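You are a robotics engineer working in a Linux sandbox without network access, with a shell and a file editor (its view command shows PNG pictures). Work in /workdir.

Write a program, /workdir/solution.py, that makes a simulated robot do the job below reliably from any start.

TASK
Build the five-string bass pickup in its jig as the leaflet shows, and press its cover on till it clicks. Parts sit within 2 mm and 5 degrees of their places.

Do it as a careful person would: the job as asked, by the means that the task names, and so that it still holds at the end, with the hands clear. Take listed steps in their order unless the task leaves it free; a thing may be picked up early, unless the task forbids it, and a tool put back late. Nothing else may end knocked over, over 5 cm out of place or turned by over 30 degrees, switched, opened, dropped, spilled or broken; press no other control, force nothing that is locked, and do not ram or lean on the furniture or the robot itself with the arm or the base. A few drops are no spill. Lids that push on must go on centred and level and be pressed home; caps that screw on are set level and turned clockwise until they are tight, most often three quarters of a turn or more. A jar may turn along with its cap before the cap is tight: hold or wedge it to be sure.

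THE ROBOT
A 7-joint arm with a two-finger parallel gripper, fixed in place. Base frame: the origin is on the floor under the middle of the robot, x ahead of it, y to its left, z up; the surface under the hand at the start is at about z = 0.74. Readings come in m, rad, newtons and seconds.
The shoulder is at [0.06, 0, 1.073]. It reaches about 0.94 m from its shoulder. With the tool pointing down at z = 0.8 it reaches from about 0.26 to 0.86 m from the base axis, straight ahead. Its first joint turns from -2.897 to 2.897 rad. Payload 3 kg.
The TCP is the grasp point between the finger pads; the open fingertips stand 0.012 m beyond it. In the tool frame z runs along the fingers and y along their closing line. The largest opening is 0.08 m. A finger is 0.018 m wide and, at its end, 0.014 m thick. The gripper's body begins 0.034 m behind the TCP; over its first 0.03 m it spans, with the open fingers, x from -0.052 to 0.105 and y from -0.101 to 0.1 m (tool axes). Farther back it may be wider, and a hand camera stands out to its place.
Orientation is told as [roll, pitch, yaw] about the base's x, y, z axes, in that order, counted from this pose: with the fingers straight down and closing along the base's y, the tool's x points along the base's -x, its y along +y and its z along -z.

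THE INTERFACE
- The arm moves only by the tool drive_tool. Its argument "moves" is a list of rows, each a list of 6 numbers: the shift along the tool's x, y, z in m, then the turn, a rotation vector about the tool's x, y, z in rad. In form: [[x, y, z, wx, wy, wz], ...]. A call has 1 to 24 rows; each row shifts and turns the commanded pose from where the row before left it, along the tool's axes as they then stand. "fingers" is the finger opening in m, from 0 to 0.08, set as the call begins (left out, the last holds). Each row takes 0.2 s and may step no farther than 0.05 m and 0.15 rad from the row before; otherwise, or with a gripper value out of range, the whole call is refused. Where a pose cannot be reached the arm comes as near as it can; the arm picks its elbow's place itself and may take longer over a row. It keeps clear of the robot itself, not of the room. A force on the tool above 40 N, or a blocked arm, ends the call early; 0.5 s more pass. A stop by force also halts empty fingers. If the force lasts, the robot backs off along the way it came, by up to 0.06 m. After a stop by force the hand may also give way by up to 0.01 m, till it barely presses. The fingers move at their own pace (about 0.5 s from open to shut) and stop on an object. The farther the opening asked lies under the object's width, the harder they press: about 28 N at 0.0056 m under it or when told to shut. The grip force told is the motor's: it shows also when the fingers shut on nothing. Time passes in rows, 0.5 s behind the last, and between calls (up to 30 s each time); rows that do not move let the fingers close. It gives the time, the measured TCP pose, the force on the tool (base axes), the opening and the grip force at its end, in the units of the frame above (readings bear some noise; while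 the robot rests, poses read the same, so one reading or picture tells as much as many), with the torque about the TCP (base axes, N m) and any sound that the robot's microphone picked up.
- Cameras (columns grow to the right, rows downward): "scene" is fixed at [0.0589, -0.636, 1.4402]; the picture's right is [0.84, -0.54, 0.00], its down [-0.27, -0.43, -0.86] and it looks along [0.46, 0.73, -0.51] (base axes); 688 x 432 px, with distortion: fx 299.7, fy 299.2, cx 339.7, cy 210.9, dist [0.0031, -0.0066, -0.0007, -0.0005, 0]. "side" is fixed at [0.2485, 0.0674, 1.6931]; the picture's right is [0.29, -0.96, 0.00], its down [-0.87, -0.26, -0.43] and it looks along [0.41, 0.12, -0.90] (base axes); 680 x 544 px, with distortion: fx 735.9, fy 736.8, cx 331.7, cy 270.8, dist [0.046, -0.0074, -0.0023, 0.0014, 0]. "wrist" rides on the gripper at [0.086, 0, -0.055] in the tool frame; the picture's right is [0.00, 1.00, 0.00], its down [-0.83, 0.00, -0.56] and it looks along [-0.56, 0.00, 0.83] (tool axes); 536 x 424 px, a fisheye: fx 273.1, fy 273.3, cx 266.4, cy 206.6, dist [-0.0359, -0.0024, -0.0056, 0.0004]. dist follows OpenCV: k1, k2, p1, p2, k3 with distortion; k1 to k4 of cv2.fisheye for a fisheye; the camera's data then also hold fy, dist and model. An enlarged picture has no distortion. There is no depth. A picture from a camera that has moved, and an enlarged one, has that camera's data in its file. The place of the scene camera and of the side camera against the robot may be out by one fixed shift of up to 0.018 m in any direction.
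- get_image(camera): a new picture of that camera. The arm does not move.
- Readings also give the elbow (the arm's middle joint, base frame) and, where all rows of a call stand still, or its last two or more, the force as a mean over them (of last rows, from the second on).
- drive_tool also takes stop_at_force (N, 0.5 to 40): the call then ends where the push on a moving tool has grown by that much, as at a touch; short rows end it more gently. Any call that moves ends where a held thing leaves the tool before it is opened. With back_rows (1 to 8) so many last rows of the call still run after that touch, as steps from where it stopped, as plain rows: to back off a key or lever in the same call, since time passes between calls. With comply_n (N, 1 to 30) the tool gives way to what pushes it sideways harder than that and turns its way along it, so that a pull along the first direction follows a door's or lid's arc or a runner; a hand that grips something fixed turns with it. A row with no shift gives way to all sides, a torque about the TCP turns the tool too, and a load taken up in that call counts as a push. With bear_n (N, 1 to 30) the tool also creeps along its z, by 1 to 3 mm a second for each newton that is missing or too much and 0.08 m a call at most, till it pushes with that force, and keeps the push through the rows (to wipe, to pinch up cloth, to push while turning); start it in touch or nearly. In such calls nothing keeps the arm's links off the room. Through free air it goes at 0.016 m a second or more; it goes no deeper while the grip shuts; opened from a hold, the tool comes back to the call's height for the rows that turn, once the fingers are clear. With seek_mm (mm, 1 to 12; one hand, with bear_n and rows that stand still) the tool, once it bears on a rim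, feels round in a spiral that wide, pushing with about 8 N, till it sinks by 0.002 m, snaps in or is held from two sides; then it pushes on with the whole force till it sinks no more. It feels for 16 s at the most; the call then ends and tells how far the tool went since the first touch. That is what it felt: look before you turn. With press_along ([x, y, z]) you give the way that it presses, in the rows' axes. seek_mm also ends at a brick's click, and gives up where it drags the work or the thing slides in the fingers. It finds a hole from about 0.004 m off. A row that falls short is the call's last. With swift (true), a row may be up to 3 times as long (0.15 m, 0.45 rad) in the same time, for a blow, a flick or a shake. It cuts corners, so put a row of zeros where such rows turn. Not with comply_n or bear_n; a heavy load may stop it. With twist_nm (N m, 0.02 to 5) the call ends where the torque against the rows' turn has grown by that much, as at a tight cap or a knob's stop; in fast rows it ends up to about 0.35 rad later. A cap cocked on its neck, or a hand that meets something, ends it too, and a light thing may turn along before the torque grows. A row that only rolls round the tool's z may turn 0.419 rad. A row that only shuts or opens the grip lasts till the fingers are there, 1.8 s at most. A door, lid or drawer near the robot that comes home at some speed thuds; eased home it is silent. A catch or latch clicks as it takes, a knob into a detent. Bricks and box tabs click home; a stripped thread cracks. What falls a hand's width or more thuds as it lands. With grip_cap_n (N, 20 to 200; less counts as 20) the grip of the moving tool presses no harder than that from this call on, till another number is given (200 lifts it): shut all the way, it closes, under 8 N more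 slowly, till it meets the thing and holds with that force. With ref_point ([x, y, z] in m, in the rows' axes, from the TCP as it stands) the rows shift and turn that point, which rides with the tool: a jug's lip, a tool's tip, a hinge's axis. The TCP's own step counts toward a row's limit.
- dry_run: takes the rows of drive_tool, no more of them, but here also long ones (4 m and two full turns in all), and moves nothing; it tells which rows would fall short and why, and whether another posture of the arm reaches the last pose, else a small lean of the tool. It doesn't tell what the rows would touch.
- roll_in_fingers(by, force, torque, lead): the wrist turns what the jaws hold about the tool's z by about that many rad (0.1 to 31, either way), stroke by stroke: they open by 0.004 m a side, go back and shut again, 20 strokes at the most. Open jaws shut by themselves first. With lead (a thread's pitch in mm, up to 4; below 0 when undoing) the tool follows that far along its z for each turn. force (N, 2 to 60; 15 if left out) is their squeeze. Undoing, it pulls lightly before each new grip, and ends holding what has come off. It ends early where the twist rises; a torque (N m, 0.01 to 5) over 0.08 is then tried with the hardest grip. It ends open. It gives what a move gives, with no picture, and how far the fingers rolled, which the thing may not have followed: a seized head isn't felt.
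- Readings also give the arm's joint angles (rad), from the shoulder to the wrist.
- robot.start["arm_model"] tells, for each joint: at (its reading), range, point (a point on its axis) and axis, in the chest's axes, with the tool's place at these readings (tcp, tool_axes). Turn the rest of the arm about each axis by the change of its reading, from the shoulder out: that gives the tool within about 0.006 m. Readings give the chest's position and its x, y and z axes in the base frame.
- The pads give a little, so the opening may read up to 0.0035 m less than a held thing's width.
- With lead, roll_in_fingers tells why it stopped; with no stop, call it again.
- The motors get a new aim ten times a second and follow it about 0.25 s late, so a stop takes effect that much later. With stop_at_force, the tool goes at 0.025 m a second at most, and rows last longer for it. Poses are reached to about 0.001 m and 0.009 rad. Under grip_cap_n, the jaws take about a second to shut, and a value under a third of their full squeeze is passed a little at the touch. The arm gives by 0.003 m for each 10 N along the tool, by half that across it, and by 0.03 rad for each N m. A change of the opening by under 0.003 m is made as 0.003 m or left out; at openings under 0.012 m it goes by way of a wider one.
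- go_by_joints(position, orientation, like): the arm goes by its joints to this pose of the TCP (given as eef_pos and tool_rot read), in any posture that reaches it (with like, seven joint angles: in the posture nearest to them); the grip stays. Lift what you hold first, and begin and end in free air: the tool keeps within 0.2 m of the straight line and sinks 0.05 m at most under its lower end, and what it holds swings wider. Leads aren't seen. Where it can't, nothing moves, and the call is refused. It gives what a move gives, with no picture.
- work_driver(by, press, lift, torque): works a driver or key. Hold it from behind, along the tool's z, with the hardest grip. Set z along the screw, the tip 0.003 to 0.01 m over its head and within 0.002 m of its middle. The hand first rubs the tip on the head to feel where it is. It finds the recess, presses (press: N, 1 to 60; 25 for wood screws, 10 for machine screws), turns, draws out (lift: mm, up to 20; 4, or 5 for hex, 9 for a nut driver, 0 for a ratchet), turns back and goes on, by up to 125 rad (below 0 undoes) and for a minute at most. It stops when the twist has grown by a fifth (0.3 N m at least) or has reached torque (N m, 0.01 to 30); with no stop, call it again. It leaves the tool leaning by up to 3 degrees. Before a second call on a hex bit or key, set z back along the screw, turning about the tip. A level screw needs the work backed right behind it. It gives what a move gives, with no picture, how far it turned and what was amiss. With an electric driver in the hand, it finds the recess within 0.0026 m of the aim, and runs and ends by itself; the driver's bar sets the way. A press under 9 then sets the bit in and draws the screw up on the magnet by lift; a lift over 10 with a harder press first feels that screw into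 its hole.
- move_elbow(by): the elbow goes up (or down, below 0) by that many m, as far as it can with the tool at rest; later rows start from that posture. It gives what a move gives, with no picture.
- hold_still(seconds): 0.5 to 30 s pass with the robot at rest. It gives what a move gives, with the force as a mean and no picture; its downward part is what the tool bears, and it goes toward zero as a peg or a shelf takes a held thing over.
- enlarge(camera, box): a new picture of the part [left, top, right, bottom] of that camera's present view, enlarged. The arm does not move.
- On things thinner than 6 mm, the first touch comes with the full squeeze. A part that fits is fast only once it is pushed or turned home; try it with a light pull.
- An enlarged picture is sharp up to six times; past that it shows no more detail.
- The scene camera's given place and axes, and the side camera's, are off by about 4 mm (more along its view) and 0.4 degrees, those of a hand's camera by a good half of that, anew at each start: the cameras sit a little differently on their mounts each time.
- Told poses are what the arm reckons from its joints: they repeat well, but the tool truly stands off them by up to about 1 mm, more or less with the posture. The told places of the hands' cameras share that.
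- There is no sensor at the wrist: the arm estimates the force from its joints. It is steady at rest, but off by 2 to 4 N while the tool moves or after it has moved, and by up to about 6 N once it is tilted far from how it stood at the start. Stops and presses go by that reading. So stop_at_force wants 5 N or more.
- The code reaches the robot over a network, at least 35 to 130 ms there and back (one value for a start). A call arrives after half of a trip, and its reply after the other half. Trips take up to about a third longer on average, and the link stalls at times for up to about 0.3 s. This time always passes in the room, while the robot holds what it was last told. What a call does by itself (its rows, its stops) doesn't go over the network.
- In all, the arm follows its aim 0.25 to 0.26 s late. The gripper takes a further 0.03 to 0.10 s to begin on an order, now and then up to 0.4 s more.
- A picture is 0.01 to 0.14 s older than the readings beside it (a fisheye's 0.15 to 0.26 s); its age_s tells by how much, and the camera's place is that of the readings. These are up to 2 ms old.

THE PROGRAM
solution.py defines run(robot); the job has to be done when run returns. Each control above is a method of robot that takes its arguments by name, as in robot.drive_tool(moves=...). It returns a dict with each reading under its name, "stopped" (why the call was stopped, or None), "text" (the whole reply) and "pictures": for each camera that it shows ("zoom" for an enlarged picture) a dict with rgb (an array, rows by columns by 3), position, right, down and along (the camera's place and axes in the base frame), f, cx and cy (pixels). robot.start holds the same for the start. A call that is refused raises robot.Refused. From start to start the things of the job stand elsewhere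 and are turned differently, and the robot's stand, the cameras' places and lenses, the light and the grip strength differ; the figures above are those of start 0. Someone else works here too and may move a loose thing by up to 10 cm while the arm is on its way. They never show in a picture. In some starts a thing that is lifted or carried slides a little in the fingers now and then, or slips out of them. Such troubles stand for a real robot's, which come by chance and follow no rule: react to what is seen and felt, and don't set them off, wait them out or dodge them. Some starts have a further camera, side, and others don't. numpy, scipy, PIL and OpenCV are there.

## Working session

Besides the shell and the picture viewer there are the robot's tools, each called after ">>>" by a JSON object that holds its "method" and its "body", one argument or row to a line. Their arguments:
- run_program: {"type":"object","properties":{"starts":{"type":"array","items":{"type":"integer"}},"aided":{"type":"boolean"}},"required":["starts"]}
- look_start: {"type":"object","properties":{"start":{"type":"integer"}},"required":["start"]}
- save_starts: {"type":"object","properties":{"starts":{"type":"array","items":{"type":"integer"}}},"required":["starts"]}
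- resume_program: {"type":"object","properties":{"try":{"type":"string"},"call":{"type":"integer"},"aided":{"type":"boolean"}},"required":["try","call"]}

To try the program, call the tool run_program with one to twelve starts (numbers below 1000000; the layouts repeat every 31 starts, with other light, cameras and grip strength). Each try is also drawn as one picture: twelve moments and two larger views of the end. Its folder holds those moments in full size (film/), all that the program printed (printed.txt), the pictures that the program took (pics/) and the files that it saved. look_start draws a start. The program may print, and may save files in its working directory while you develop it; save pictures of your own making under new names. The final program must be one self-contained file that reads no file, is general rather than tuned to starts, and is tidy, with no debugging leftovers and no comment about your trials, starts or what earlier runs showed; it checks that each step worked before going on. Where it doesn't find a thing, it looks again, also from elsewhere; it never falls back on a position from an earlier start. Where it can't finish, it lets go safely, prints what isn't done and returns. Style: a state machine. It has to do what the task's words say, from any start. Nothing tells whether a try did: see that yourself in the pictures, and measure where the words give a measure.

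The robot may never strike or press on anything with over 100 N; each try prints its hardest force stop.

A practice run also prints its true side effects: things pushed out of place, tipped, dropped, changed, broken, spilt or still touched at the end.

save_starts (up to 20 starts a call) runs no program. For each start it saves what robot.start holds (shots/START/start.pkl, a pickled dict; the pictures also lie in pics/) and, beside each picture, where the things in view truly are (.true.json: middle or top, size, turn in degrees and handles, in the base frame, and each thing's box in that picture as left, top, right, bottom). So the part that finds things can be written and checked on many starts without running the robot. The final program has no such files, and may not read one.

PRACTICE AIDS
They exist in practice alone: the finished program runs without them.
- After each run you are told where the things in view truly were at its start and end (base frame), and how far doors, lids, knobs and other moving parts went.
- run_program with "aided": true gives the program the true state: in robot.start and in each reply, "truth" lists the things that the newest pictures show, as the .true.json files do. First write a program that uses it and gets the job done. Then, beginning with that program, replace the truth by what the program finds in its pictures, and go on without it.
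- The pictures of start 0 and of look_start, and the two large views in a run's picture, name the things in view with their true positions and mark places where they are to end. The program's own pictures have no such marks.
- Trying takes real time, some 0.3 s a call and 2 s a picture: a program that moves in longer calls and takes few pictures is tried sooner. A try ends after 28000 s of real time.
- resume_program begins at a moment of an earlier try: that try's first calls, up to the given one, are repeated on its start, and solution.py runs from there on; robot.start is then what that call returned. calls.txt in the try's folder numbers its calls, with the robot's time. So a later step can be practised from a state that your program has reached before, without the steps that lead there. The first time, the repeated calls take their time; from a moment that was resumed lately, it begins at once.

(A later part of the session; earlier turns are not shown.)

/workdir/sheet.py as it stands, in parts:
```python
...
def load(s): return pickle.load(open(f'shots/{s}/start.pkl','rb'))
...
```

View /workdir/v/sheet_side0.png

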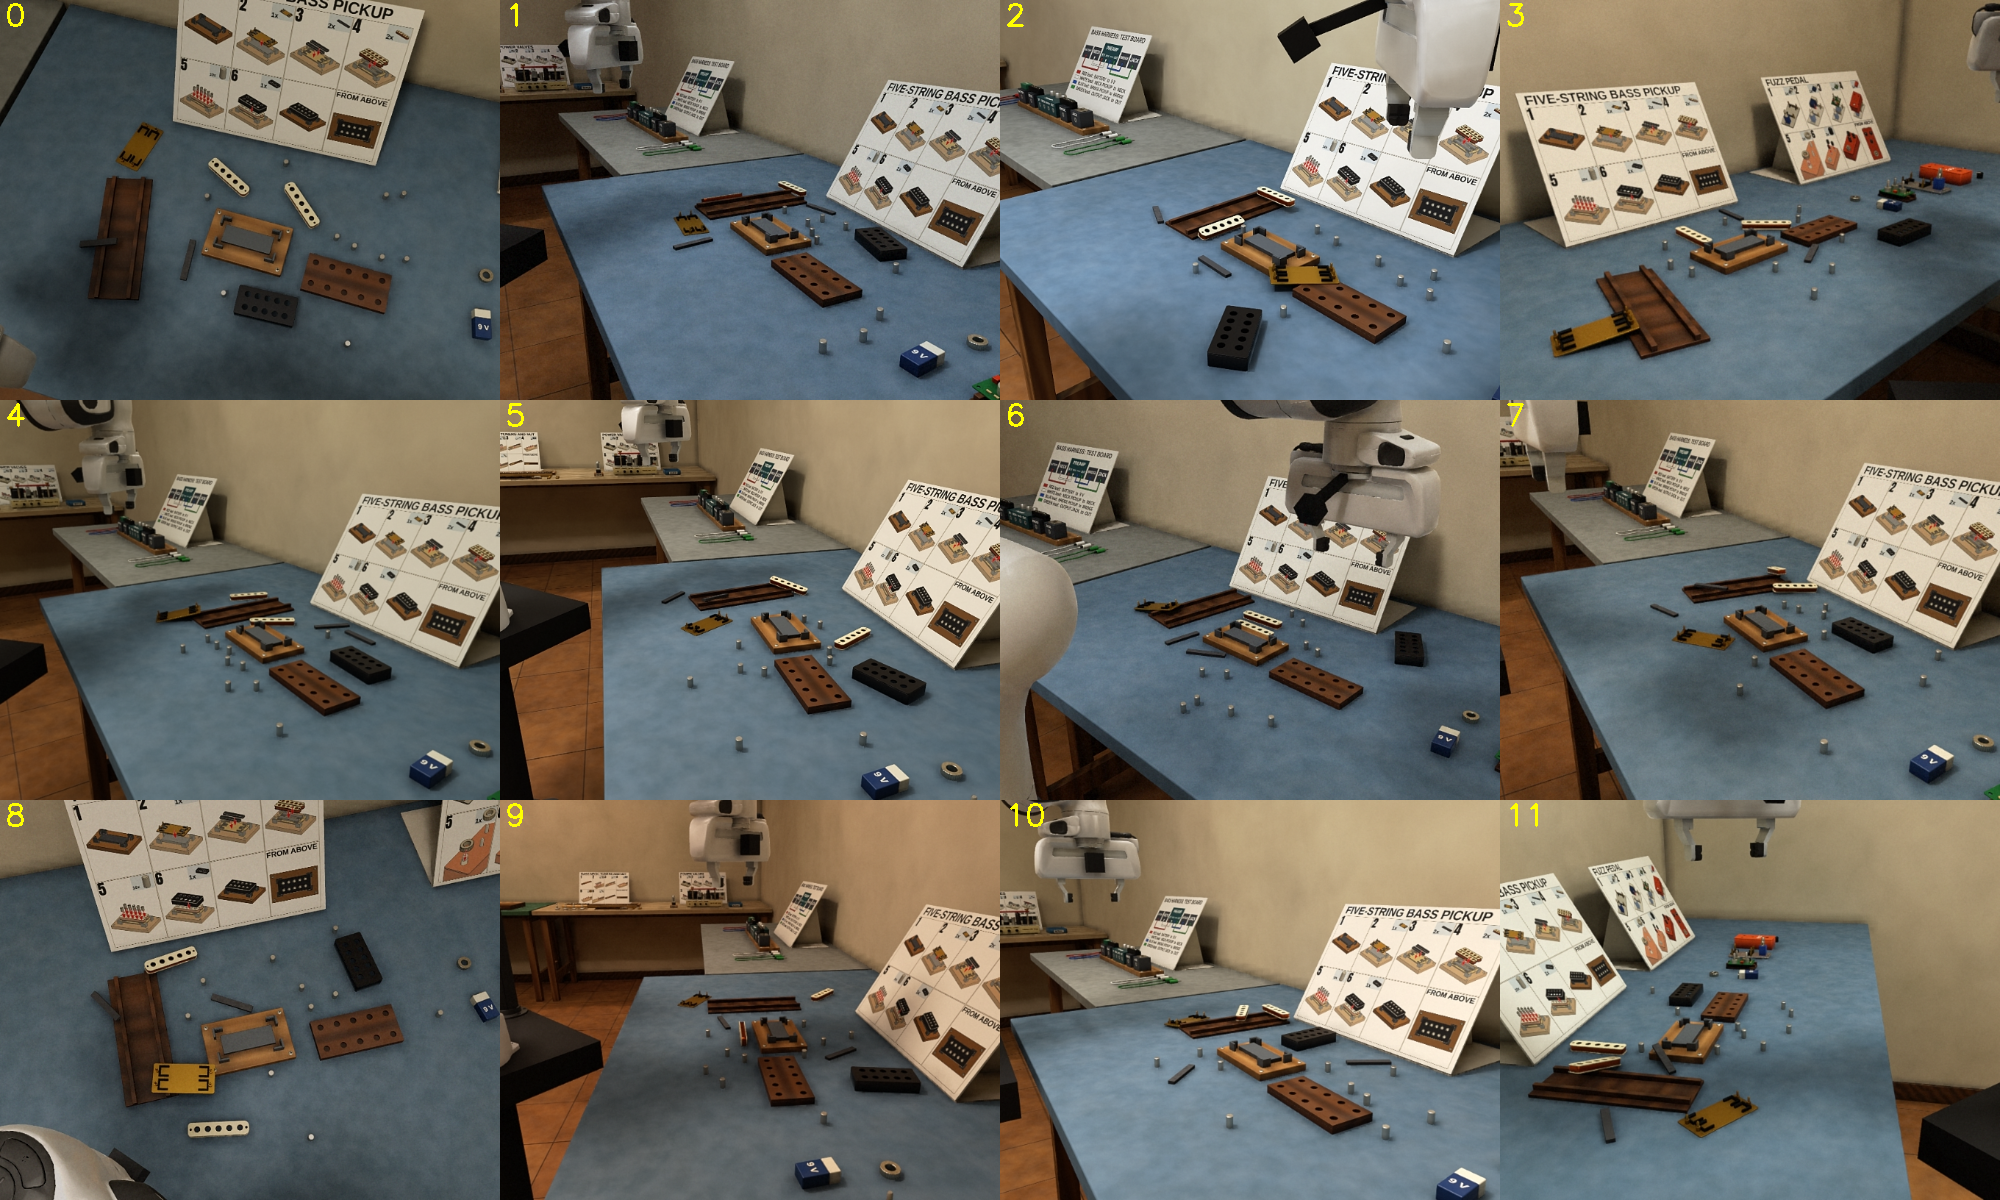

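View /workdir/v/sheet_side1.png

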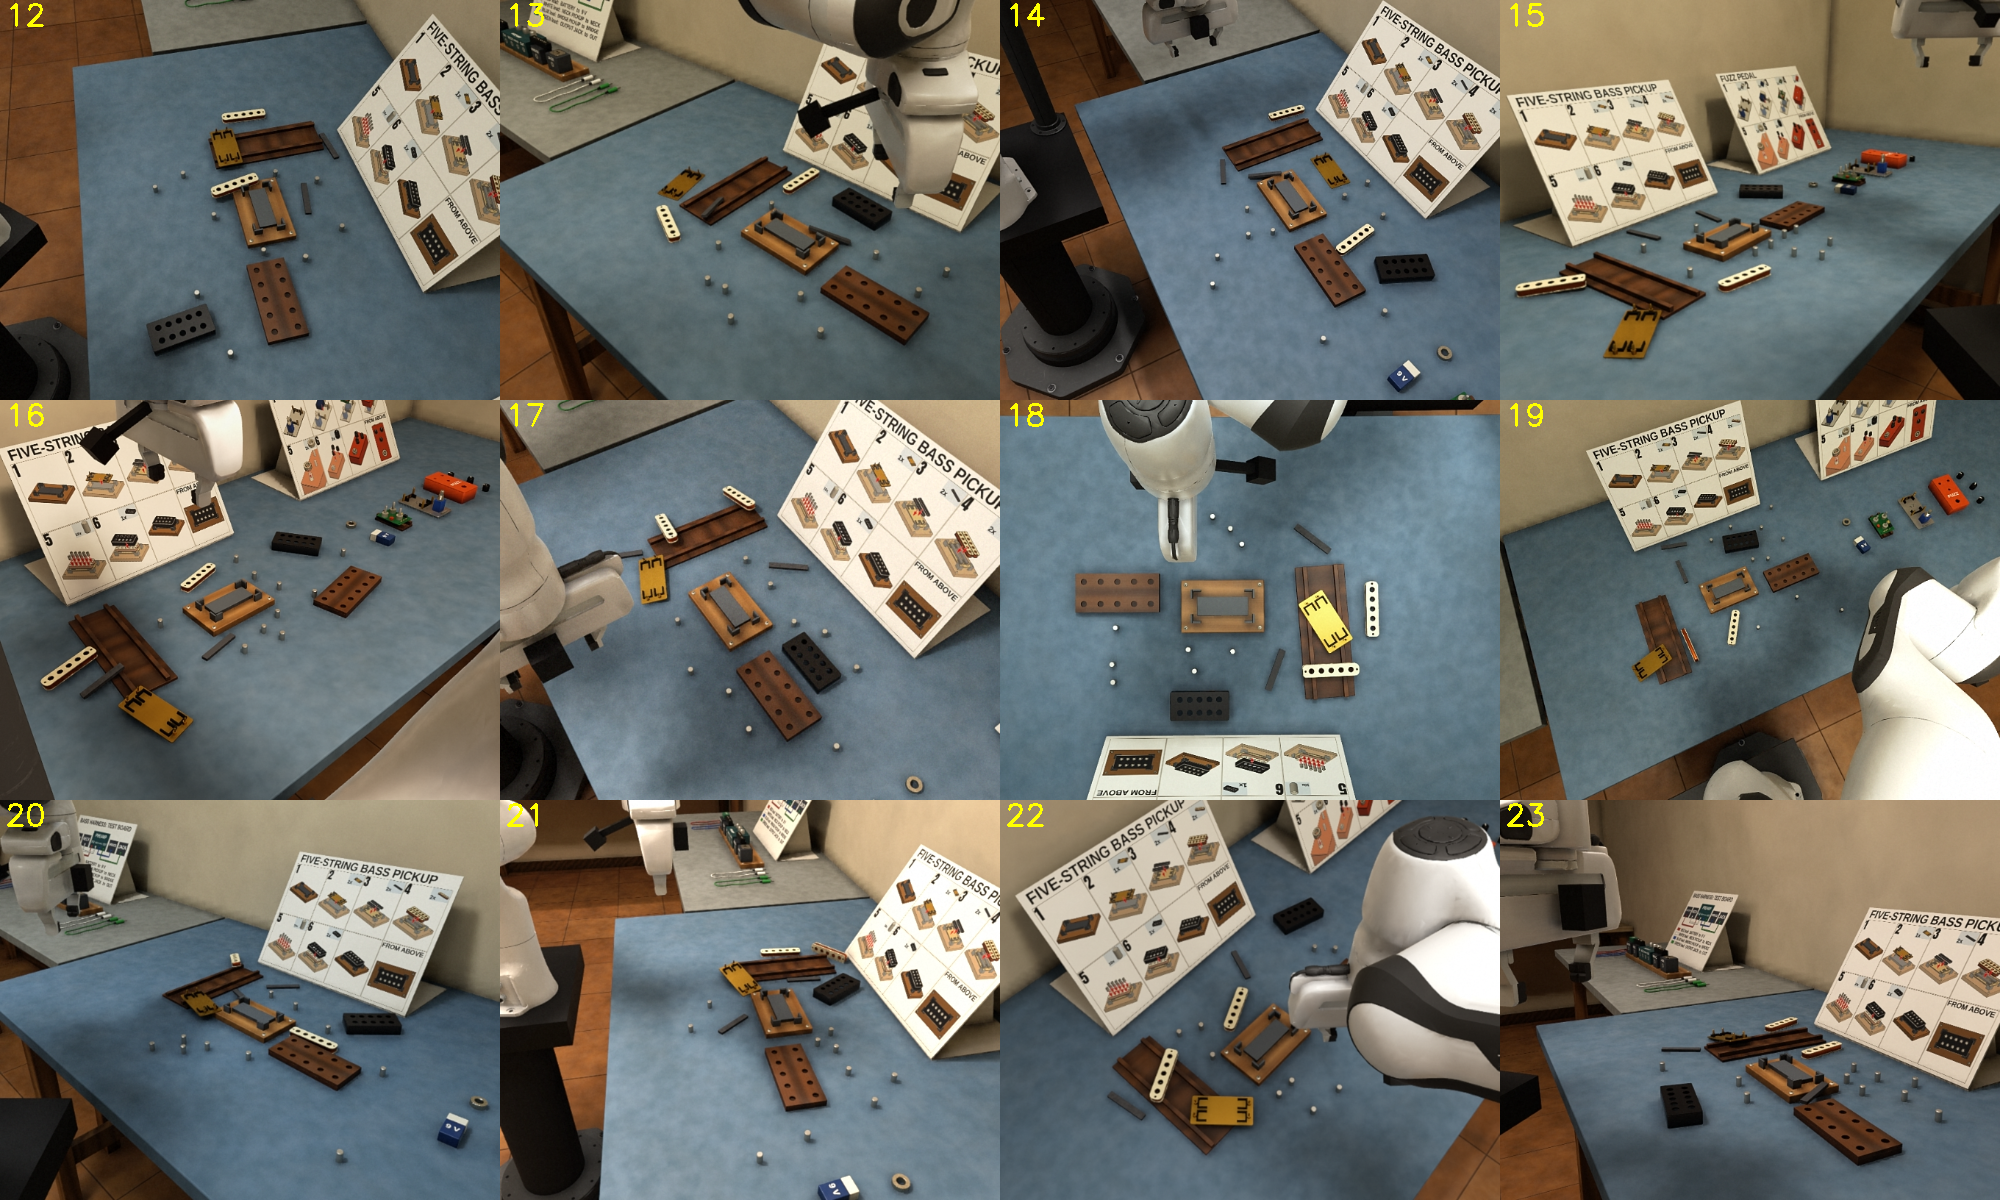

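View /workdir/v/sheet_side2.png

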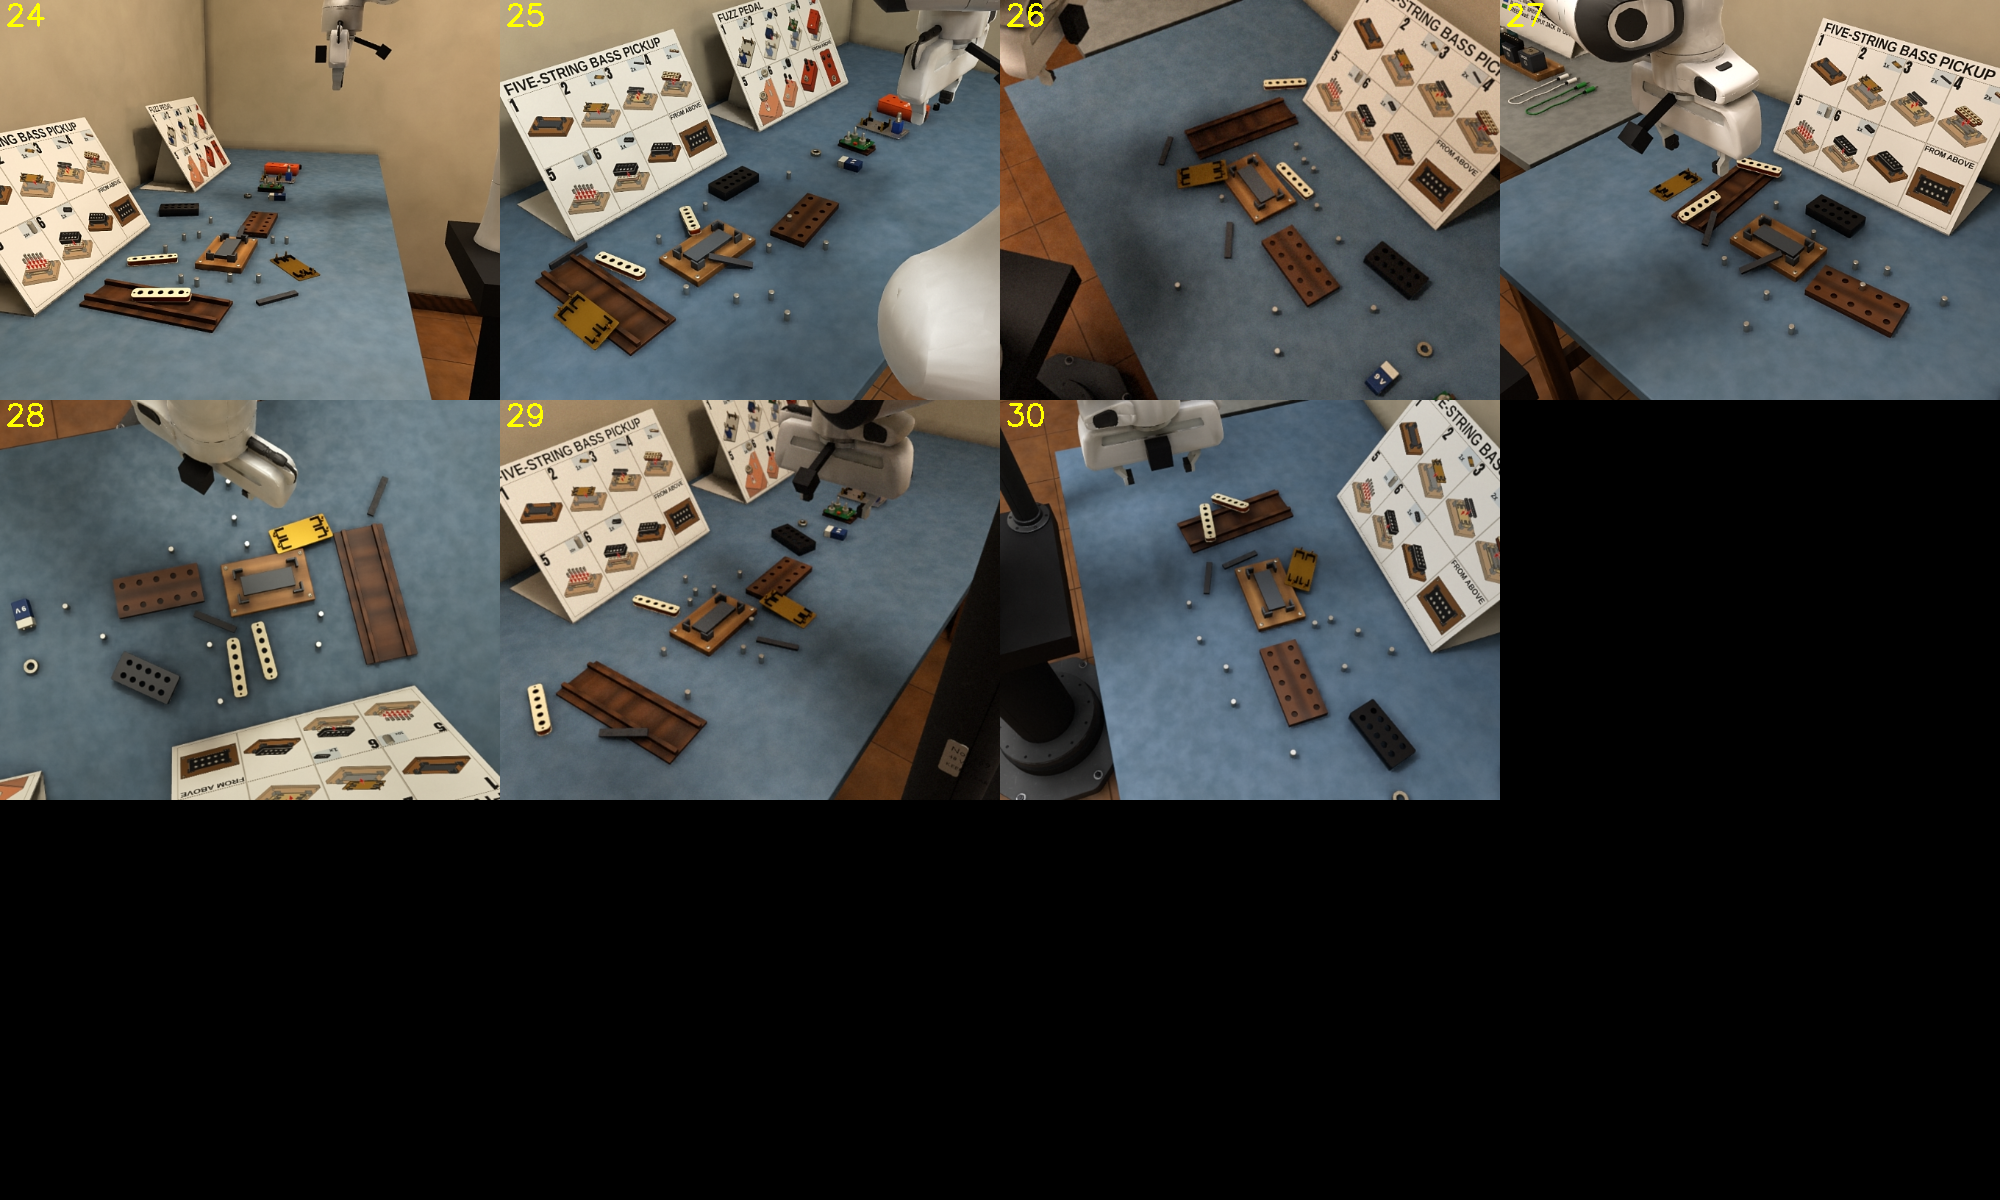

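```bash
cd /workdir; cat > tr.py <<'E'
import json,glob,numpy as np
def truth(s):
    out=[]
    for f in glob.glob(f'shots/{s}/pics/*.true.json'):
        for t in json.load(open(f))['things']:
            if not any(o['name']==t['name'] and o['centre']==t['centre'] for o in out): out.append(t)
    return out
if __name__=='__main__':
  names=set(); allp=[]
  for s in range(31):
    T=truth(s)
    names|={t['name'] for t in T}
    allp+=[t['centre'] for t in T]
    print(s,len(T),'; '.join(f"{t['name'].split()[-1]} t{t['tilt']} z{t['foot_top_z']}" for t in T if t['tilt'] or t['foot_top_z'][0]>0.741), '| r', round(min(np.hypot(*t['centre'][:2]) for t in T),3),round(max(np.hypot(*t['centre'][:2]) for t in T),3))
  print(names, np.min(allp,0),np.max(allp,0))
E
python3 tr.py
```

```text
0 16 magnet t20 z[0.74, 0.772] | r 0.471 0.851
1 16 coil t19 z[0.74, 0.758] | r 0.53 0.864
2 16 baseplate t1 z[0.753, 0.77]; coil t21 z[0.74, 0.759]; coil t0 z[0.755, 0.767] | r 0.458 0.887
3 16 baseplate t8 z[0.74, 0.771] | r 0.454 0.852
4 16 baseplate t11 z[0.74, 0.775] | r 0.515 0.878
5 16 magnet t15 z[0.746, 0.763]; coil t12 z[0.739, 0.77] | r 0.464 0.877
6 16 baseplate t10 z[0.74, 0.777] | r 0.429 0.857
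7 16 coil t9 z[0.74, 0.759]; magnet t0 z[0.755, 0.761]; coil t14 z[0.74, 0.777] | r 0.474 0.925
8 16 baseplate t1 z[0.754, 0.771]; magnet t18 z[0.74, 0.762]; coil t9 z[0.74, 0.767] | r 0.467 0.855
9 16 coil t90 z[0.74, 0.762] | r 0.498 0.876
10 16 baseplate t4 z[0.74, 0.763]; coil t0 z[0.755, 0.767]; coil t0 z[0.755, 0.767] | r 0.483 0.898
11 16 magnet t17 z[0.74, 0.766]; coil t17 z[0.739, 0.78] | r 0.526 0.906
12 16 baseplate t0 z[0.755, 0.771]; coil t0 z[0.754, 0.766] | r 0.505 0.892
13 16 magnet t23 z[0.746, 0.767]; magnet t27 z[0.74, 0.768] | r 0.449 0.837
14 16 magnet t21 z[0.74, 0.764] | r 0.535 0.924
15 16 baseplate t3 z[0.74, 0.763]; coil t4 z[0.74, 0.758] | r 0.472 0.819
16 16 baseplate t9 z[0.74, 0.771]; magnet t13 z[0.74, 0.764]; coil t4 z[0.74, 0.758] | r 0.469 0.902
17 16 baseplate t12 z[0.74, 0.773]; coil t15 z[0.74, 0.777]; coil t13 z[0.74, 0.775] | r 0.494 0.881
18 16 baseplate t0 z[0.755, 0.771]; coil t0 z[0.755, 0.767] | r 0.491 0.88
19 16 baseplate t12 z[0.74, 0.779]; coil t90 z[0.74, 0.762] | r 0.489 0.885
20 16 baseplate t1 z[0.754, 0.771]; magnet t15 z[0.74, 0.764]; coil t12 z[0.739, 0.77] | r 0.443 0.865
21 16 baseplate t13 z[0.74, 0.781]; coil t90 z[0.74, 0.762] | r 0.461 0.853
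22 16 baseplate t0 z[0.755, 0.771]; coil t0 z[0.755, 0.767] | r 0.52 0.944
23 16 baseplate t11 z[0.74, 0.776]; magnet t2 z[0.753, 0.76] | r 0.471 0.874
24 16 magnet t1 z[0.753, 0.76]; coil t14 z[0.746, 0.768] | r 0.551 0.853
25 16 baseplate t21 z[0.74, 0.774]; magnet t90 z[0.74, 0.752]; magnet t20 z[0.74, 0.769]; coil t10 z[0.739, 0.768]; pole t0 z[0.748, 0.765] | r 0.426 0.809
26 16 baseplate t9 z[0.74, 0.773] | r 0.425 0.898
27 16 magnet t25 z[0.74, 0.765]; coil t0 z[0.755, 0.767]; magnet t17 z[0.74, 0.768]; coil t26 z[0.746, 0.766]; pole t0 z[0.748, 0.765] | r 0.527 0.846
28 16 baseplate t13 z[0.74, 0.77]; magnet t180 z[0.74, 0.746] | r 0.458 0.832
29 16 baseplate t9 z[0.74, 0.772]; magnet t24 z[0.74, 0.765] | r 0.53 0.834
30 16 baseplate t10 z[0.74, 0.772]; coil t17 z[0.739, 0.78]; coil t0 z[0.755, 0.767] | r 0.473 0.854
{'pickup cover', 'steel pole', 'pickup coil', 'bar magnet', 'brass baseplate'} [-0.186 -0.579  0.743] [0.916 0.829 0.763]
```

```bash
cd /workdir; python3 -c "
import pickle,numpy as np
from tr import truth
for s in range(31):
    d=pickle.load(open(f'shots/{s}/start.pkl','rb'))
    T=truth(s)
    P=np.array([t['centre'] for t in T])
    far=[(t['name'].split()[-1],round(np.hypot(*t['centre'][:2]),3), round(np.degrees(np.arctan2(t['centre'][1],t['centre'][0])))) for t in T if np.hypot(*t['centre'][:2])>0.83]
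    print(s,d['chest position'],d['tool_rot'],P.mean(0).round(2),far)
"

```

```text
0 [0.0001, 0.0, 1.073] [0.0, 0.0, 0.0] [0.64 0.1  0.75] [('baseplate', np.float64(0.851), 30)]
1 [0.0001, 0.0002, 1.0732] [0.002, 0.0, -0.002] [0.66 0.33 0.75] [('magnet', np.float64(0.832), 38), ('coil', np.float64(0.846), 48), ('pole', np.float64(0.832), 29), ('pole', np.float64(0.864), 16), ('cover', np.float64(0.864), 23)]
2 [-0.0, -0.0001, 1.073] [-0.001, 0.0, 0.0] [0.36 0.58 0.75] [('coil', np.float64(0.887), 69)]
3 [0.0001, 0.0001, 1.073] [0.0, 0.0, 0.002] [0.55 0.36 0.75] [('magnet', np.float64(0.852), 30)]
4 [-0.0002, -0.0001, 1.0729] [0.0, 0.0, 0.0] [0.59 0.3  0.75] [('magnet', np.float64(0.85), 32), ('magnet', np.float64(0.878), 27)]
5 [-0.0, 0.0001, 1.073] [-0.002, 0.0, 0.002] [0.64 0.23 0.75] [('pole', np.float64(0.863), 2), ('cover', np.float64(0.877), 13)]
6 [0.0001, 0.0, 1.073] [0.0, 0.0, 0.0] [0.62 0.17 0.75] [('pole', np.float64(0.857), 16), ('cover', np.float64(0.847), -3)]
7 [0.0, -0.0, 1.0731] [0.0, 0.002, 0.0] [ 0.65 -0.26  0.75] [('pole', np.float64(0.88), -37), ('pole', np.float64(0.925), -31)]
8 [-0.0002, 0.0, 1.0729] [0.002, 0.002, -0.002] [0.51 0.47 0.75] [('coil', np.float64(0.841), 53), ('pole', np.float64(0.855), 31)]
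9 [-0.0, -0.0001, 1.0729] [0.0, 0.0, 0.0] [0.47 0.43 0.75] [('coil', np.float64(0.876), 64)]
10 [0.0001, 0.0001, 1.0731] [0.0, 0.0, 0.0] [0.33 0.62 0.75] [('magnet', np.float64(0.857), 62), ('pole', np.float64(0.837), 45), ('pole', np.float64(0.883), 59), ('pole', np.float64(0.898), 48)]
11 [-0.0001, -0.0, 1.073] [0.0, 0.0, 0.0] [0.56 0.33 0.75] [('pole', np.float64(0.906), 19)]
12 [-0.0001, -0.0, 1.073] [0.0, 0.0, 0.0] [0.5  0.46 0.75] [('magnet', np.float64(0.892), 52), ('pole', np.float64(0.844), 37)]
13 [0.0003, 0.0002, 1.0729] [0.0, 0.0, 0.0] [0.37 0.52 0.75] [('coil', np.float64(0.837), 60)]
14 [0.0001, -0.0, 1.0731] [0.002, 0.002, 0.002] [0.4  0.59 0.75] [('pole', np.float64(0.897), 43), ('pole', np.float64(0.888), 58), ('pole', np.float64(0.867), 64), ('cover', np.float64(0.924), 50)]
15 [0.0, -0.0001, 1.073] [0.0, 0.001, 0.0] [0.42 0.47 0.75] []
16 [0.0, -0.0, 1.0729] [0.0, 0.0, 0.0] [0.34 0.58 0.75] [('pole', np.float64(0.849), 57), ('pole', np.float64(0.872), 42), ('cover', np.float64(0.902), 48)]
17 [-0.0, 0.0, 1.073] [0.0, -0.002, -0.002] [0.31 0.61 0.75] [('pole', np.float64(0.881), 54), ('pole', np.float64(0.85), 44), ('pole', np.float64(0.833), 59)]
18 [-0.0002, -0.0001, 1.073] [0.0, 0.0, 0.0] [0.28 0.62 0.75] [('pole', np.float64(0.88), 56), ('pole', np.float64(0.855), 55), ('cover', np.float64(0.844), 67)]
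19 [0.0001, 0.0001, 1.073] [0.0, 0.0, 0.0] [ 0.63 -0.19  0.75] [('pole', np.float64(0.885), -25)]
20 [-0.0001, -0.0001, 1.073] [0.0, 0.002, 0.0] [0.47 0.43 0.75] [('coil', np.float64(0.865), 62)]
21 [-0.0, -0.0001, 1.0729] [0.0, 0.002, 0.0] [ 0.62 -0.25  0.75] [('pole', np.float64(0.853), -30)]
22 [-0.0, 0.0, 1.0729] [0.0, 0.0, 0.0] [0.63 0.33 0.75] [('magnet', np.float64(0.868), 25), ('pole', np.float64(0.845), 14), ('pole', np.float64(0.831), 11), ('cover', np.float64(0.944), 14)]
23 [0.0, 0.0002, 1.073] [0.0, 0.0, -0.002] [0.6  0.35 0.75] [('pole', np.float64(0.864), 17), ('pole', np.float64(0.837), 21), ('pole', np.float64(0.874), 25)]
24 [0.0, 0.0001, 1.073] [0.0, 0.0, 0.0] [0.67 0.22 0.75] [('coil', np.float64(0.836), 19), ('cover', np.float64(0.853), -2)]
25 [-0.0002, -0.0001, 1.0729] [0.0, 0.0, 0.0] [ 0.59 -0.2   0.75] []
26 [-0.0001, 0.0001, 1.0732] [-0.004, 0.0, 0.0] [0.51 0.42 0.75] [('coil', np.float64(0.898), 60)]
27 [-0.0001, -0.0001, 1.0732] [0.0, 0.001, 0.0] [ 0.6  -0.25  0.75] [('pole', np.float64(0.846), -38)]
28 [0.0, -0.0002, 1.073] [0.0, 0.0, 0.0] [0.44 0.5  0.75] [('pole', np.float64(0.832), 44)]
29 [0.0, -0.0002, 1.0731] [0.0, 0.0, -0.002] [0.13 0.65 0.75] [('cover', np.float64(0.834), 55)]
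30 [-0.0001, 0.0001, 1.073] [-0.002, 0.0, 0.002] [0.26 0.59 0.75] [('pole', np.float64(0.854), 63), ('cover', np.float64(0.85), 53)]
```

```bash
cd /workdir; cat > solution.py <<'E'
import numpy as np, cv2, pickle
from scipy.spatial.transform import Rotation as Rot
R0=np.diag([-1.,1,-1])
def pose(r): return np.array(r['eef_pos']), Rot.from_euler('xyz',r['tool_rot']).as_matrix()@R0
def run(robot):
    r=robot.start
    print(r.get('truth'))
    def goto(r,p,R,**k):
        p0,Ra=pose(r)
        rv=Rot.from_matrix(Ra.T@R).as_rotvec()
        n=int(max(1,np.ceil(np.linalg.norm(p-p0)/0.045),np.ceil(np.linalg.norm(rv)/0.14)))
        rows=[];Rc=Ra
        for i in range(n):
            rows.append(list(Rc.T@((p-p0)/n))+list(rv/n)); Rc=Rc@Rot.from_rotvec(rv/n).as_matrix()
        for i in range(0,n,24): r=robot.drive_tool(moves=[[float(x) for x in q] for q in rows[i:i+24]],**k)
        print(r['text']); print(r.keys(), r['pictures'].keys())
        return r
    for b in ([230,0,400,110],[380,0,570,130],[230,70,400,190],[370,90,560,220]):
        z=robot.enlarge(camera='side',box=b)
    print(z['text'], {k:v for k,v in z['pictures']['zoom'].items() if k!='rgb'}, z['pictures']['zoom']['rgb'].shape)
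    r=goto(r,np.array([0.72,0.15,0.95]),R0)
    g=robot.get_image(camera='wrist'); print(g['text'],g.keys())
    r=goto(r,np.array([0.72,0.18,0.93]),Rot.from_euler('y',-0.3).as_matrix()@R0)
    g=robot.get_image(camera='wrist')
    for b in ([120,180,280,300],[260,180,420,300],[120,260,280,380],[260,260,420,380]):
        z=robot.enlarge(camera='wrist',box=b)
    print(z['text'], {k:v for k,v in z['pictures']['zoom'].items() if k!='rgb'}, z['pictures']['zoom']['rgb'].shape)
    r=goto(r,np.array([0.6,0.16,0.83]),R0)
    g=robot.get_image(camera='wrist')
    z=robot.enlarge(camera='wrist',box=[140,110,400,310])
E
```

```text
(no output)
```

>>> {"method": "run_program", "body": {
  "starts": [0],
  "aided": true
}}

```text
start 0: the program ran to its end; ended at 6 s after 15 calls; force stops 0; side effects: none; picture: runs/004_start0/film.png
truly, at the start (base frame, m): brass baseplate middle [0.736, 0.428, 0.748], turned -11.0 degrees; bar magnet middle [0.535, 0.255, 0.743], turned 5.0 degrees; pickup coil middle [0.7, 0.083, 0.746], turned 46.0 degrees; bar magnet middle [0.515, 0.42, 0.756], turned 104.0 degrees; pickup coil middle [0.717, 0.233, 0.746], turned -118.0 degrees; steel pole middle [0.644, -0.03, 0.748], turned -106.0 degrees; steel pole middle [0.491, 0.173, 0.748], turned 35.0 degrees; steel pole middle [0.663, 0.26, 0.748], turned 84.0 degrees; steel pole middle [0.778, 0.135, 0.748], turned 90.0 degrees; steel pole middle [0.762, -0.066, 0.748], turned 155.0 degrees; steel pole middle [0.646, -0.124, 0.748], turned 119.0 degrees; steel pole middle [0.775, -0.098, 0.748], turned 48.0 degrees; steel pole middle [0.653, 0.005, 0.748], turned 134.0 degrees; steel pole middle [0.468, -0.053, 0.748], turned -169.0 degrees; steel pole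 middle [0.637, -0.081, 0.748], turned -170.0 degrees; pickup cover middle [0.49, 0.096, 0.75], turned -87.0 degrees
truly, at the end (base frame, m): brass baseplate middle [0.736, 0.428, 0.748], turned -11.0 degrees; bar magnet middle [0.535, 0.255, 0.743], turned 5.0 degrees; pickup coil middle [0.7, 0.083, 0.746], turned 46.0 degrees; bar magnet middle [0.515, 0.42, 0.756], turned 104.0 degrees; pickup coil middle [0.717, 0.233, 0.746], turned -118.0 degrees; steel pole middle [0.644, -0.03, 0.748], turned -106.0 degrees; steel pole middle [0.491, 0.173, 0.748], turned 35.0 degrees; steel pole middle [0.663, 0.26, 0.748], turned 84.0 degrees; steel pole middle [0.778, 0.135, 0.748], turned 90.0 degrees; steel pole middle [0.762, -0.066, 0.748], turned 155.0 degrees; steel pole middle [0.646, -0.124, 0.748], turned 119.0 degrees; steel pole middle [0.775, -0.098, 0.748], turned 48.0 degrees; steel pole middle [0.653, 0.005, 0.748], turned 134.0 degrees; steel pole middle [0.468, -0.053, 0.748], turned -169.0 degrees; steel pole middle [0.637, -0.081, 0.748], turned -170.0 degrees; pickup cover middle [0.49, 0.096, 0.75], turned -87.0 degrees
687.0, 'age_s': 0.11} (545, 680, 3)
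clock: 3.2
eef_pos: [0.7198, 0.1498, 0.9495]
tool_rot: [0.002, 0.004, 0.002]
wrist_force: [-0.8, 0.8, -0.1]
ft_torque: [-0.07, -0.33, 0.0]
gripper_width: 0.08
finger_force: 0.0
joint angles: [0.522, 0.539, -0.353, 1.662, 0.216, 0.983, 0.093]
elbow: [0.2728, 0.089, 1.3039]
joints allow a turn about the tool's z of: [2.269, -4.014]
chest position: [0.0, 0.0, 1.073]
chest axes: [[1.0, -0.0001, 0.0001], [0.0001, 1.0, 0.0], [-0.0001, 0.0, 1.0]]
dict_keys(['stopped', 'text', 'clock', 'eef_pos', 'tool_rot', 'wrist_force', 'ft_torque', 'gripper_width', 'finger_force', 'joint angles', 'elbow', "joints allow a turn about the tool's z of", 'chest position', 'chest axes', 'truth', 'pictures']) dict_keys([])
taken dict_keys(['stopped', 'text', 'taken', 'truth', 'pictures'])
clock: 4.4
eef_pos: [0.7201, 0.1803, 0.9307]
tool_rot: [-0.004, -0.304, -0.004]
wrist_force: [0.9, 2.1, 3.2]
ft_torque: [-0.19, 0.04, -0.01]
gripper_width: 0.08
finger_force: 0.0
joint angles: [0.639, 0.489, -0.38, 1.908, 0.161, 0.49, 0.197]
elbow: [0.252, 0.104, 1.3161]
joints allow a turn about the tool's z of: [2.269, -4.538]
chest position: [0.0001, -0.0001, 1.073]
chest axes: [[1.0, 0.0, 0.0], [0.0, 1.0, 0.0001], [0.0, -0.0001, 1.0]]
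dict_keys(['stopped', 'text', 'clock', 'eef_pos', 'tool_rot', 'wrist_force', 'ft_torque', 'gripper_width', 'finger_force', 'joint angles', 'elbow', "joints allow a turn about the tool's z of", 'chest position', 'chest axes', 'truth', 'pictures']) dict_keys([])
2.39 times; it has an f, cx and cy of its own {'position': array([0.622 , 0.1811, 0.9566]), 'right': array([ 0.0022,  1.    , -0.0043]), 'down': array([0.621 , 0.002 , 0.7837]), 'along': array([ 0.7837, -0.0044, -0.621 ]), 'f': 651.9, 'cx': 17.8, 'cy': -89.0, 'age_s': 0.195} (536, 536, 3)
clock: 6.2
eef_pos: [0.6003, 0.1601, 0.8291]
tool_rot: [0.007, -0.001, 0.003]
wrist_force: [-1.2, 0.3, 0.8]
ft_torque: [0.06, -0.15, 0.12]
gripper_width: 0.08
finger_force: 0.1
joint angles: [0.613, 0.461, -0.311, 2.164, 0.274, 0.55, 0.093]
elbow: [0.2468, 0.1, 1.3209]
joints allow a turn about the tool's z of: [2.443, -4.538]
chest position: [0.0001, 0.0, 1.073]
chest axes: [[1.0, 0.0, 0.0], [0.0, 1.0, -0.0001], [0.0, 0.0001, 1.0]]
dict_keys(['stopped', 'text', 'clock', 'eef_pos', 'tool_rot', 'wrist_force', 'ft_torque', 'gripper_width', 'finger_force', 'joint angles', 'elbow', "joints allow a turn about the tool's z of", 'chest position', 'chest axes', 'truth', 'pictures']) dict_keys([])
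```

```bash
cd /workdir; ls runs/004_start0 runs/004_start0/pics; cat runs/004_start0/calls.txt; head -c 5000 runs/004_start0/printed.txt | tail -c 2500
```

```text
runs/004_start0:
calls.txt
film
film.png
pics
printed.txt
solution.py

runs/004_start0/pics:
000_scene.json
000_scene.png
000_side.json
000_side.png
000_wrist.json
000_wrist.png
001_zoom.json
001_zoom.png
002_zoom.json
002_zoom.png
003_zoom.json
003_zoom.png
004_zoom.json
004_zoom.png
006_wrist.json
006_wrist.png
008_wrist.json
008_wrist.png
009_zoom.json
009_zoom.png
010_zoom.json
010_zoom.png
011_zoom.json
011_zoom.png
012_zoom.json
012_zoom.png
015_wrist.json
015_wrist.png
016_zoom.json
016_zoom.png
1 0.1 s enlarge
2 0.1 s enlarge
3 0.2 s enlarge
4 0.3 s enlarge
5 3.2 s drive_tool
6 3.3 s get_image
7 4.4 s drive_tool
8 4.5 s get_image
9 4.5 s enlarge
10 4.6 s enlarge
11 4.6 s enlarge
12 4.7 s enlarge
13 6.2 s drive_tool
14 6.2 s get_image
15 6.3 s enlarge
-137.3, 'cy': 687.0, 'age_s': 0.11} (545, 680, 3)
clock: 3.2
eef_pos: [0.7198, 0.1498, 0.9495]
tool_rot: [0.002, 0.004, 0.002]
wrist_force: [-0.8, 0.8, -0.1]
ft_torque: [-0.07, -0.33, 0.0]
gripper_width: 0.08
finger_force: 0.0
joint angles: [0.522, 0.539, -0.353, 1.662, 0.216, 0.983, 0.093]
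elbow: [0.2728, 0.089, 1.3039]
joints allow a turn about the tool's z of: [2.269, -4.014]
chest position: [0.0, 0.0, 1.073]
chest axes: [[1.0, -0.0001, 0.0001], [0.0001, 1.0, 0.0], [-0.0001, 0.0, 1.0]]
dict_keys(['stopped', 'text', 'clock', 'eef_pos', 'tool_rot', 'wrist_force', 'ft_torque', 'gripper_width', 'finger_force', 'joint angles', 'elbow', "joints allow a turn about the tool's z of", 'chest position', 'chest axes', 'truth', 'pictures']) dict_keys([])
taken dict_keys(['stopped', 'text', 'taken', 'truth', 'pictures'])
clock: 4.4
eef_pos: [0.7201, 0.1803, 0.9307]
tool_rot: [-0.004, -0.304, -0.004]
wrist_force: [0.9, 2.1, 3.2]
ft_torque: [-0.19, 0.04, -0.01]
gripper_width: 0.08
finger_force: 0.0
joint angles: [0.639, 0.489, -0.38, 1.908, 0.161, 0.49, 0.197]
elbow: [0.252, 0.104, 1.3161]
joints allow a turn about the tool's z of: [2.269, -4.538]
chest position: [0.0001, -0.0001, 1.073]
chest axes: [[1.0, 0.0, 0.0], [0.0, 1.0, 0.0001], [0.0, -0.0001, 1.0]]
dict_keys(['stopped', 'text', 'clock', 'eef_pos', 'tool_rot', 'wrist_force', 'ft_torque', 'gripper_width', 'finger_force', 'joint angles', 'elbow', "joints allow a turn about the tool's z of", 'chest position', 'chest axes', 'truth', 'pictures']) dict_keys([])
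2.39 times; it has an f, cx and cy of its own {'position': array([0.622 , 0.1811, 0.9566]), 'right': array([ 0.0022,  1.    , -0.0043]), 'down': array([0.621 , 0.002 , 0.7837]), 'along': array([ 0.7837, -0.0044, -0.621 ]), 'f': 651.9, 'cx': 17.8, 'cy': -89.0, 'age_s': 0.195} (536, 536, 3)
clock: 6.2
eef_pos: [0.6003, 0.1601, 0.8291]
tool_rot: [0.007, -0.001, 0.003]
wrist_force: [-1.2, 0.3, 0.8]
ft_torque: [0.06, -0.15, 0.12]
gripper_width: 0.08
finger_force: 0.1
joint angles: [0.613, 0.461, -0.311, 2.164, 0.274, 0.55, 0.093]
elbow: [0.2468, 0.1, 1.3209]
joints allow a turn about the tool's z of: [2.443, -4.538]
chest position: [0.0001, 0.0, 1.073]
chest axes: [[1.0, 0.0, 0.0], [0.0, 1.0, -0.0001], [0.0, 0.0001, 1.0]]
dict_keys(['stopped', 'text', 'clock', 'eef_pos', 'tool_rot', 'wrist_force', 'ft_torque', 'gripper_width', 'finger_force', 'joint angles', 'elbow', "joints allow a turn about the tool's z of", 'chest position', 'chest axes', 'truth', 'pictures']) 
```

View /workdir/runs/004_start0/pics/008_wrist.png

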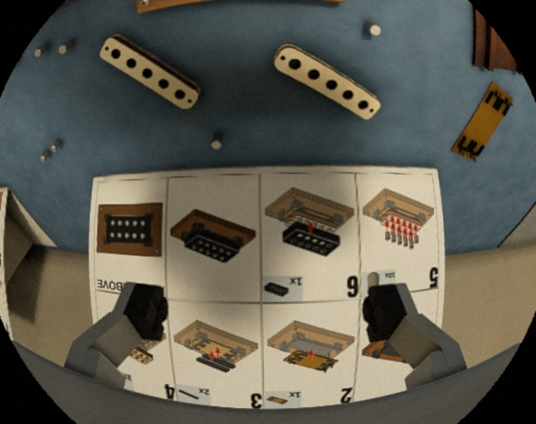

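```bash
cd /workdir; cat > mont.py <<'E'
import sys,cv2,numpy as np
out=sys.argv[1]; cols=int(sys.argv[2]); W=int(sys.argv[3]); fs=sys.argv[4:]
ims=[]
for f in fs:
    im=cv2.imread(f); s=W/im.shape[1]; im=cv2.resize(im,None,fx=s,fy=s,interpolation=cv2.INTER_CUBIC if s>1 else cv2.INTER_AREA)
    cv2.putText(im,f.split('/')[-1][:-4],(3,14),0,0.5,(0,255,255),1); ims.append(im)
H=max(i.shape[0] for i in ims)
ims=[np.pad(i[:,:W],((0,H-i.shape[0]),(0,W-i[:,:W].shape[1]),(0,0))) for i in ims]
while len(ims)%cols: ims.append(np.zeros((H,W,3),np.uint8))
cv2.imwrite(out,np.vstack([np.hstack(ims[i:i+cols]) for i in range(0,len(ims),cols)]))
E
P=runs/004_start0/pics; python3 mont.py v/a.png 2 800 $P/00[1-4]_zoom.png;  python3 mont.py v/b.png 2 700 $P/009_zoom.png $P/010_zoom.png $P/015_wrist.png $P/016_zoom.png
```

```text
(no output)
```

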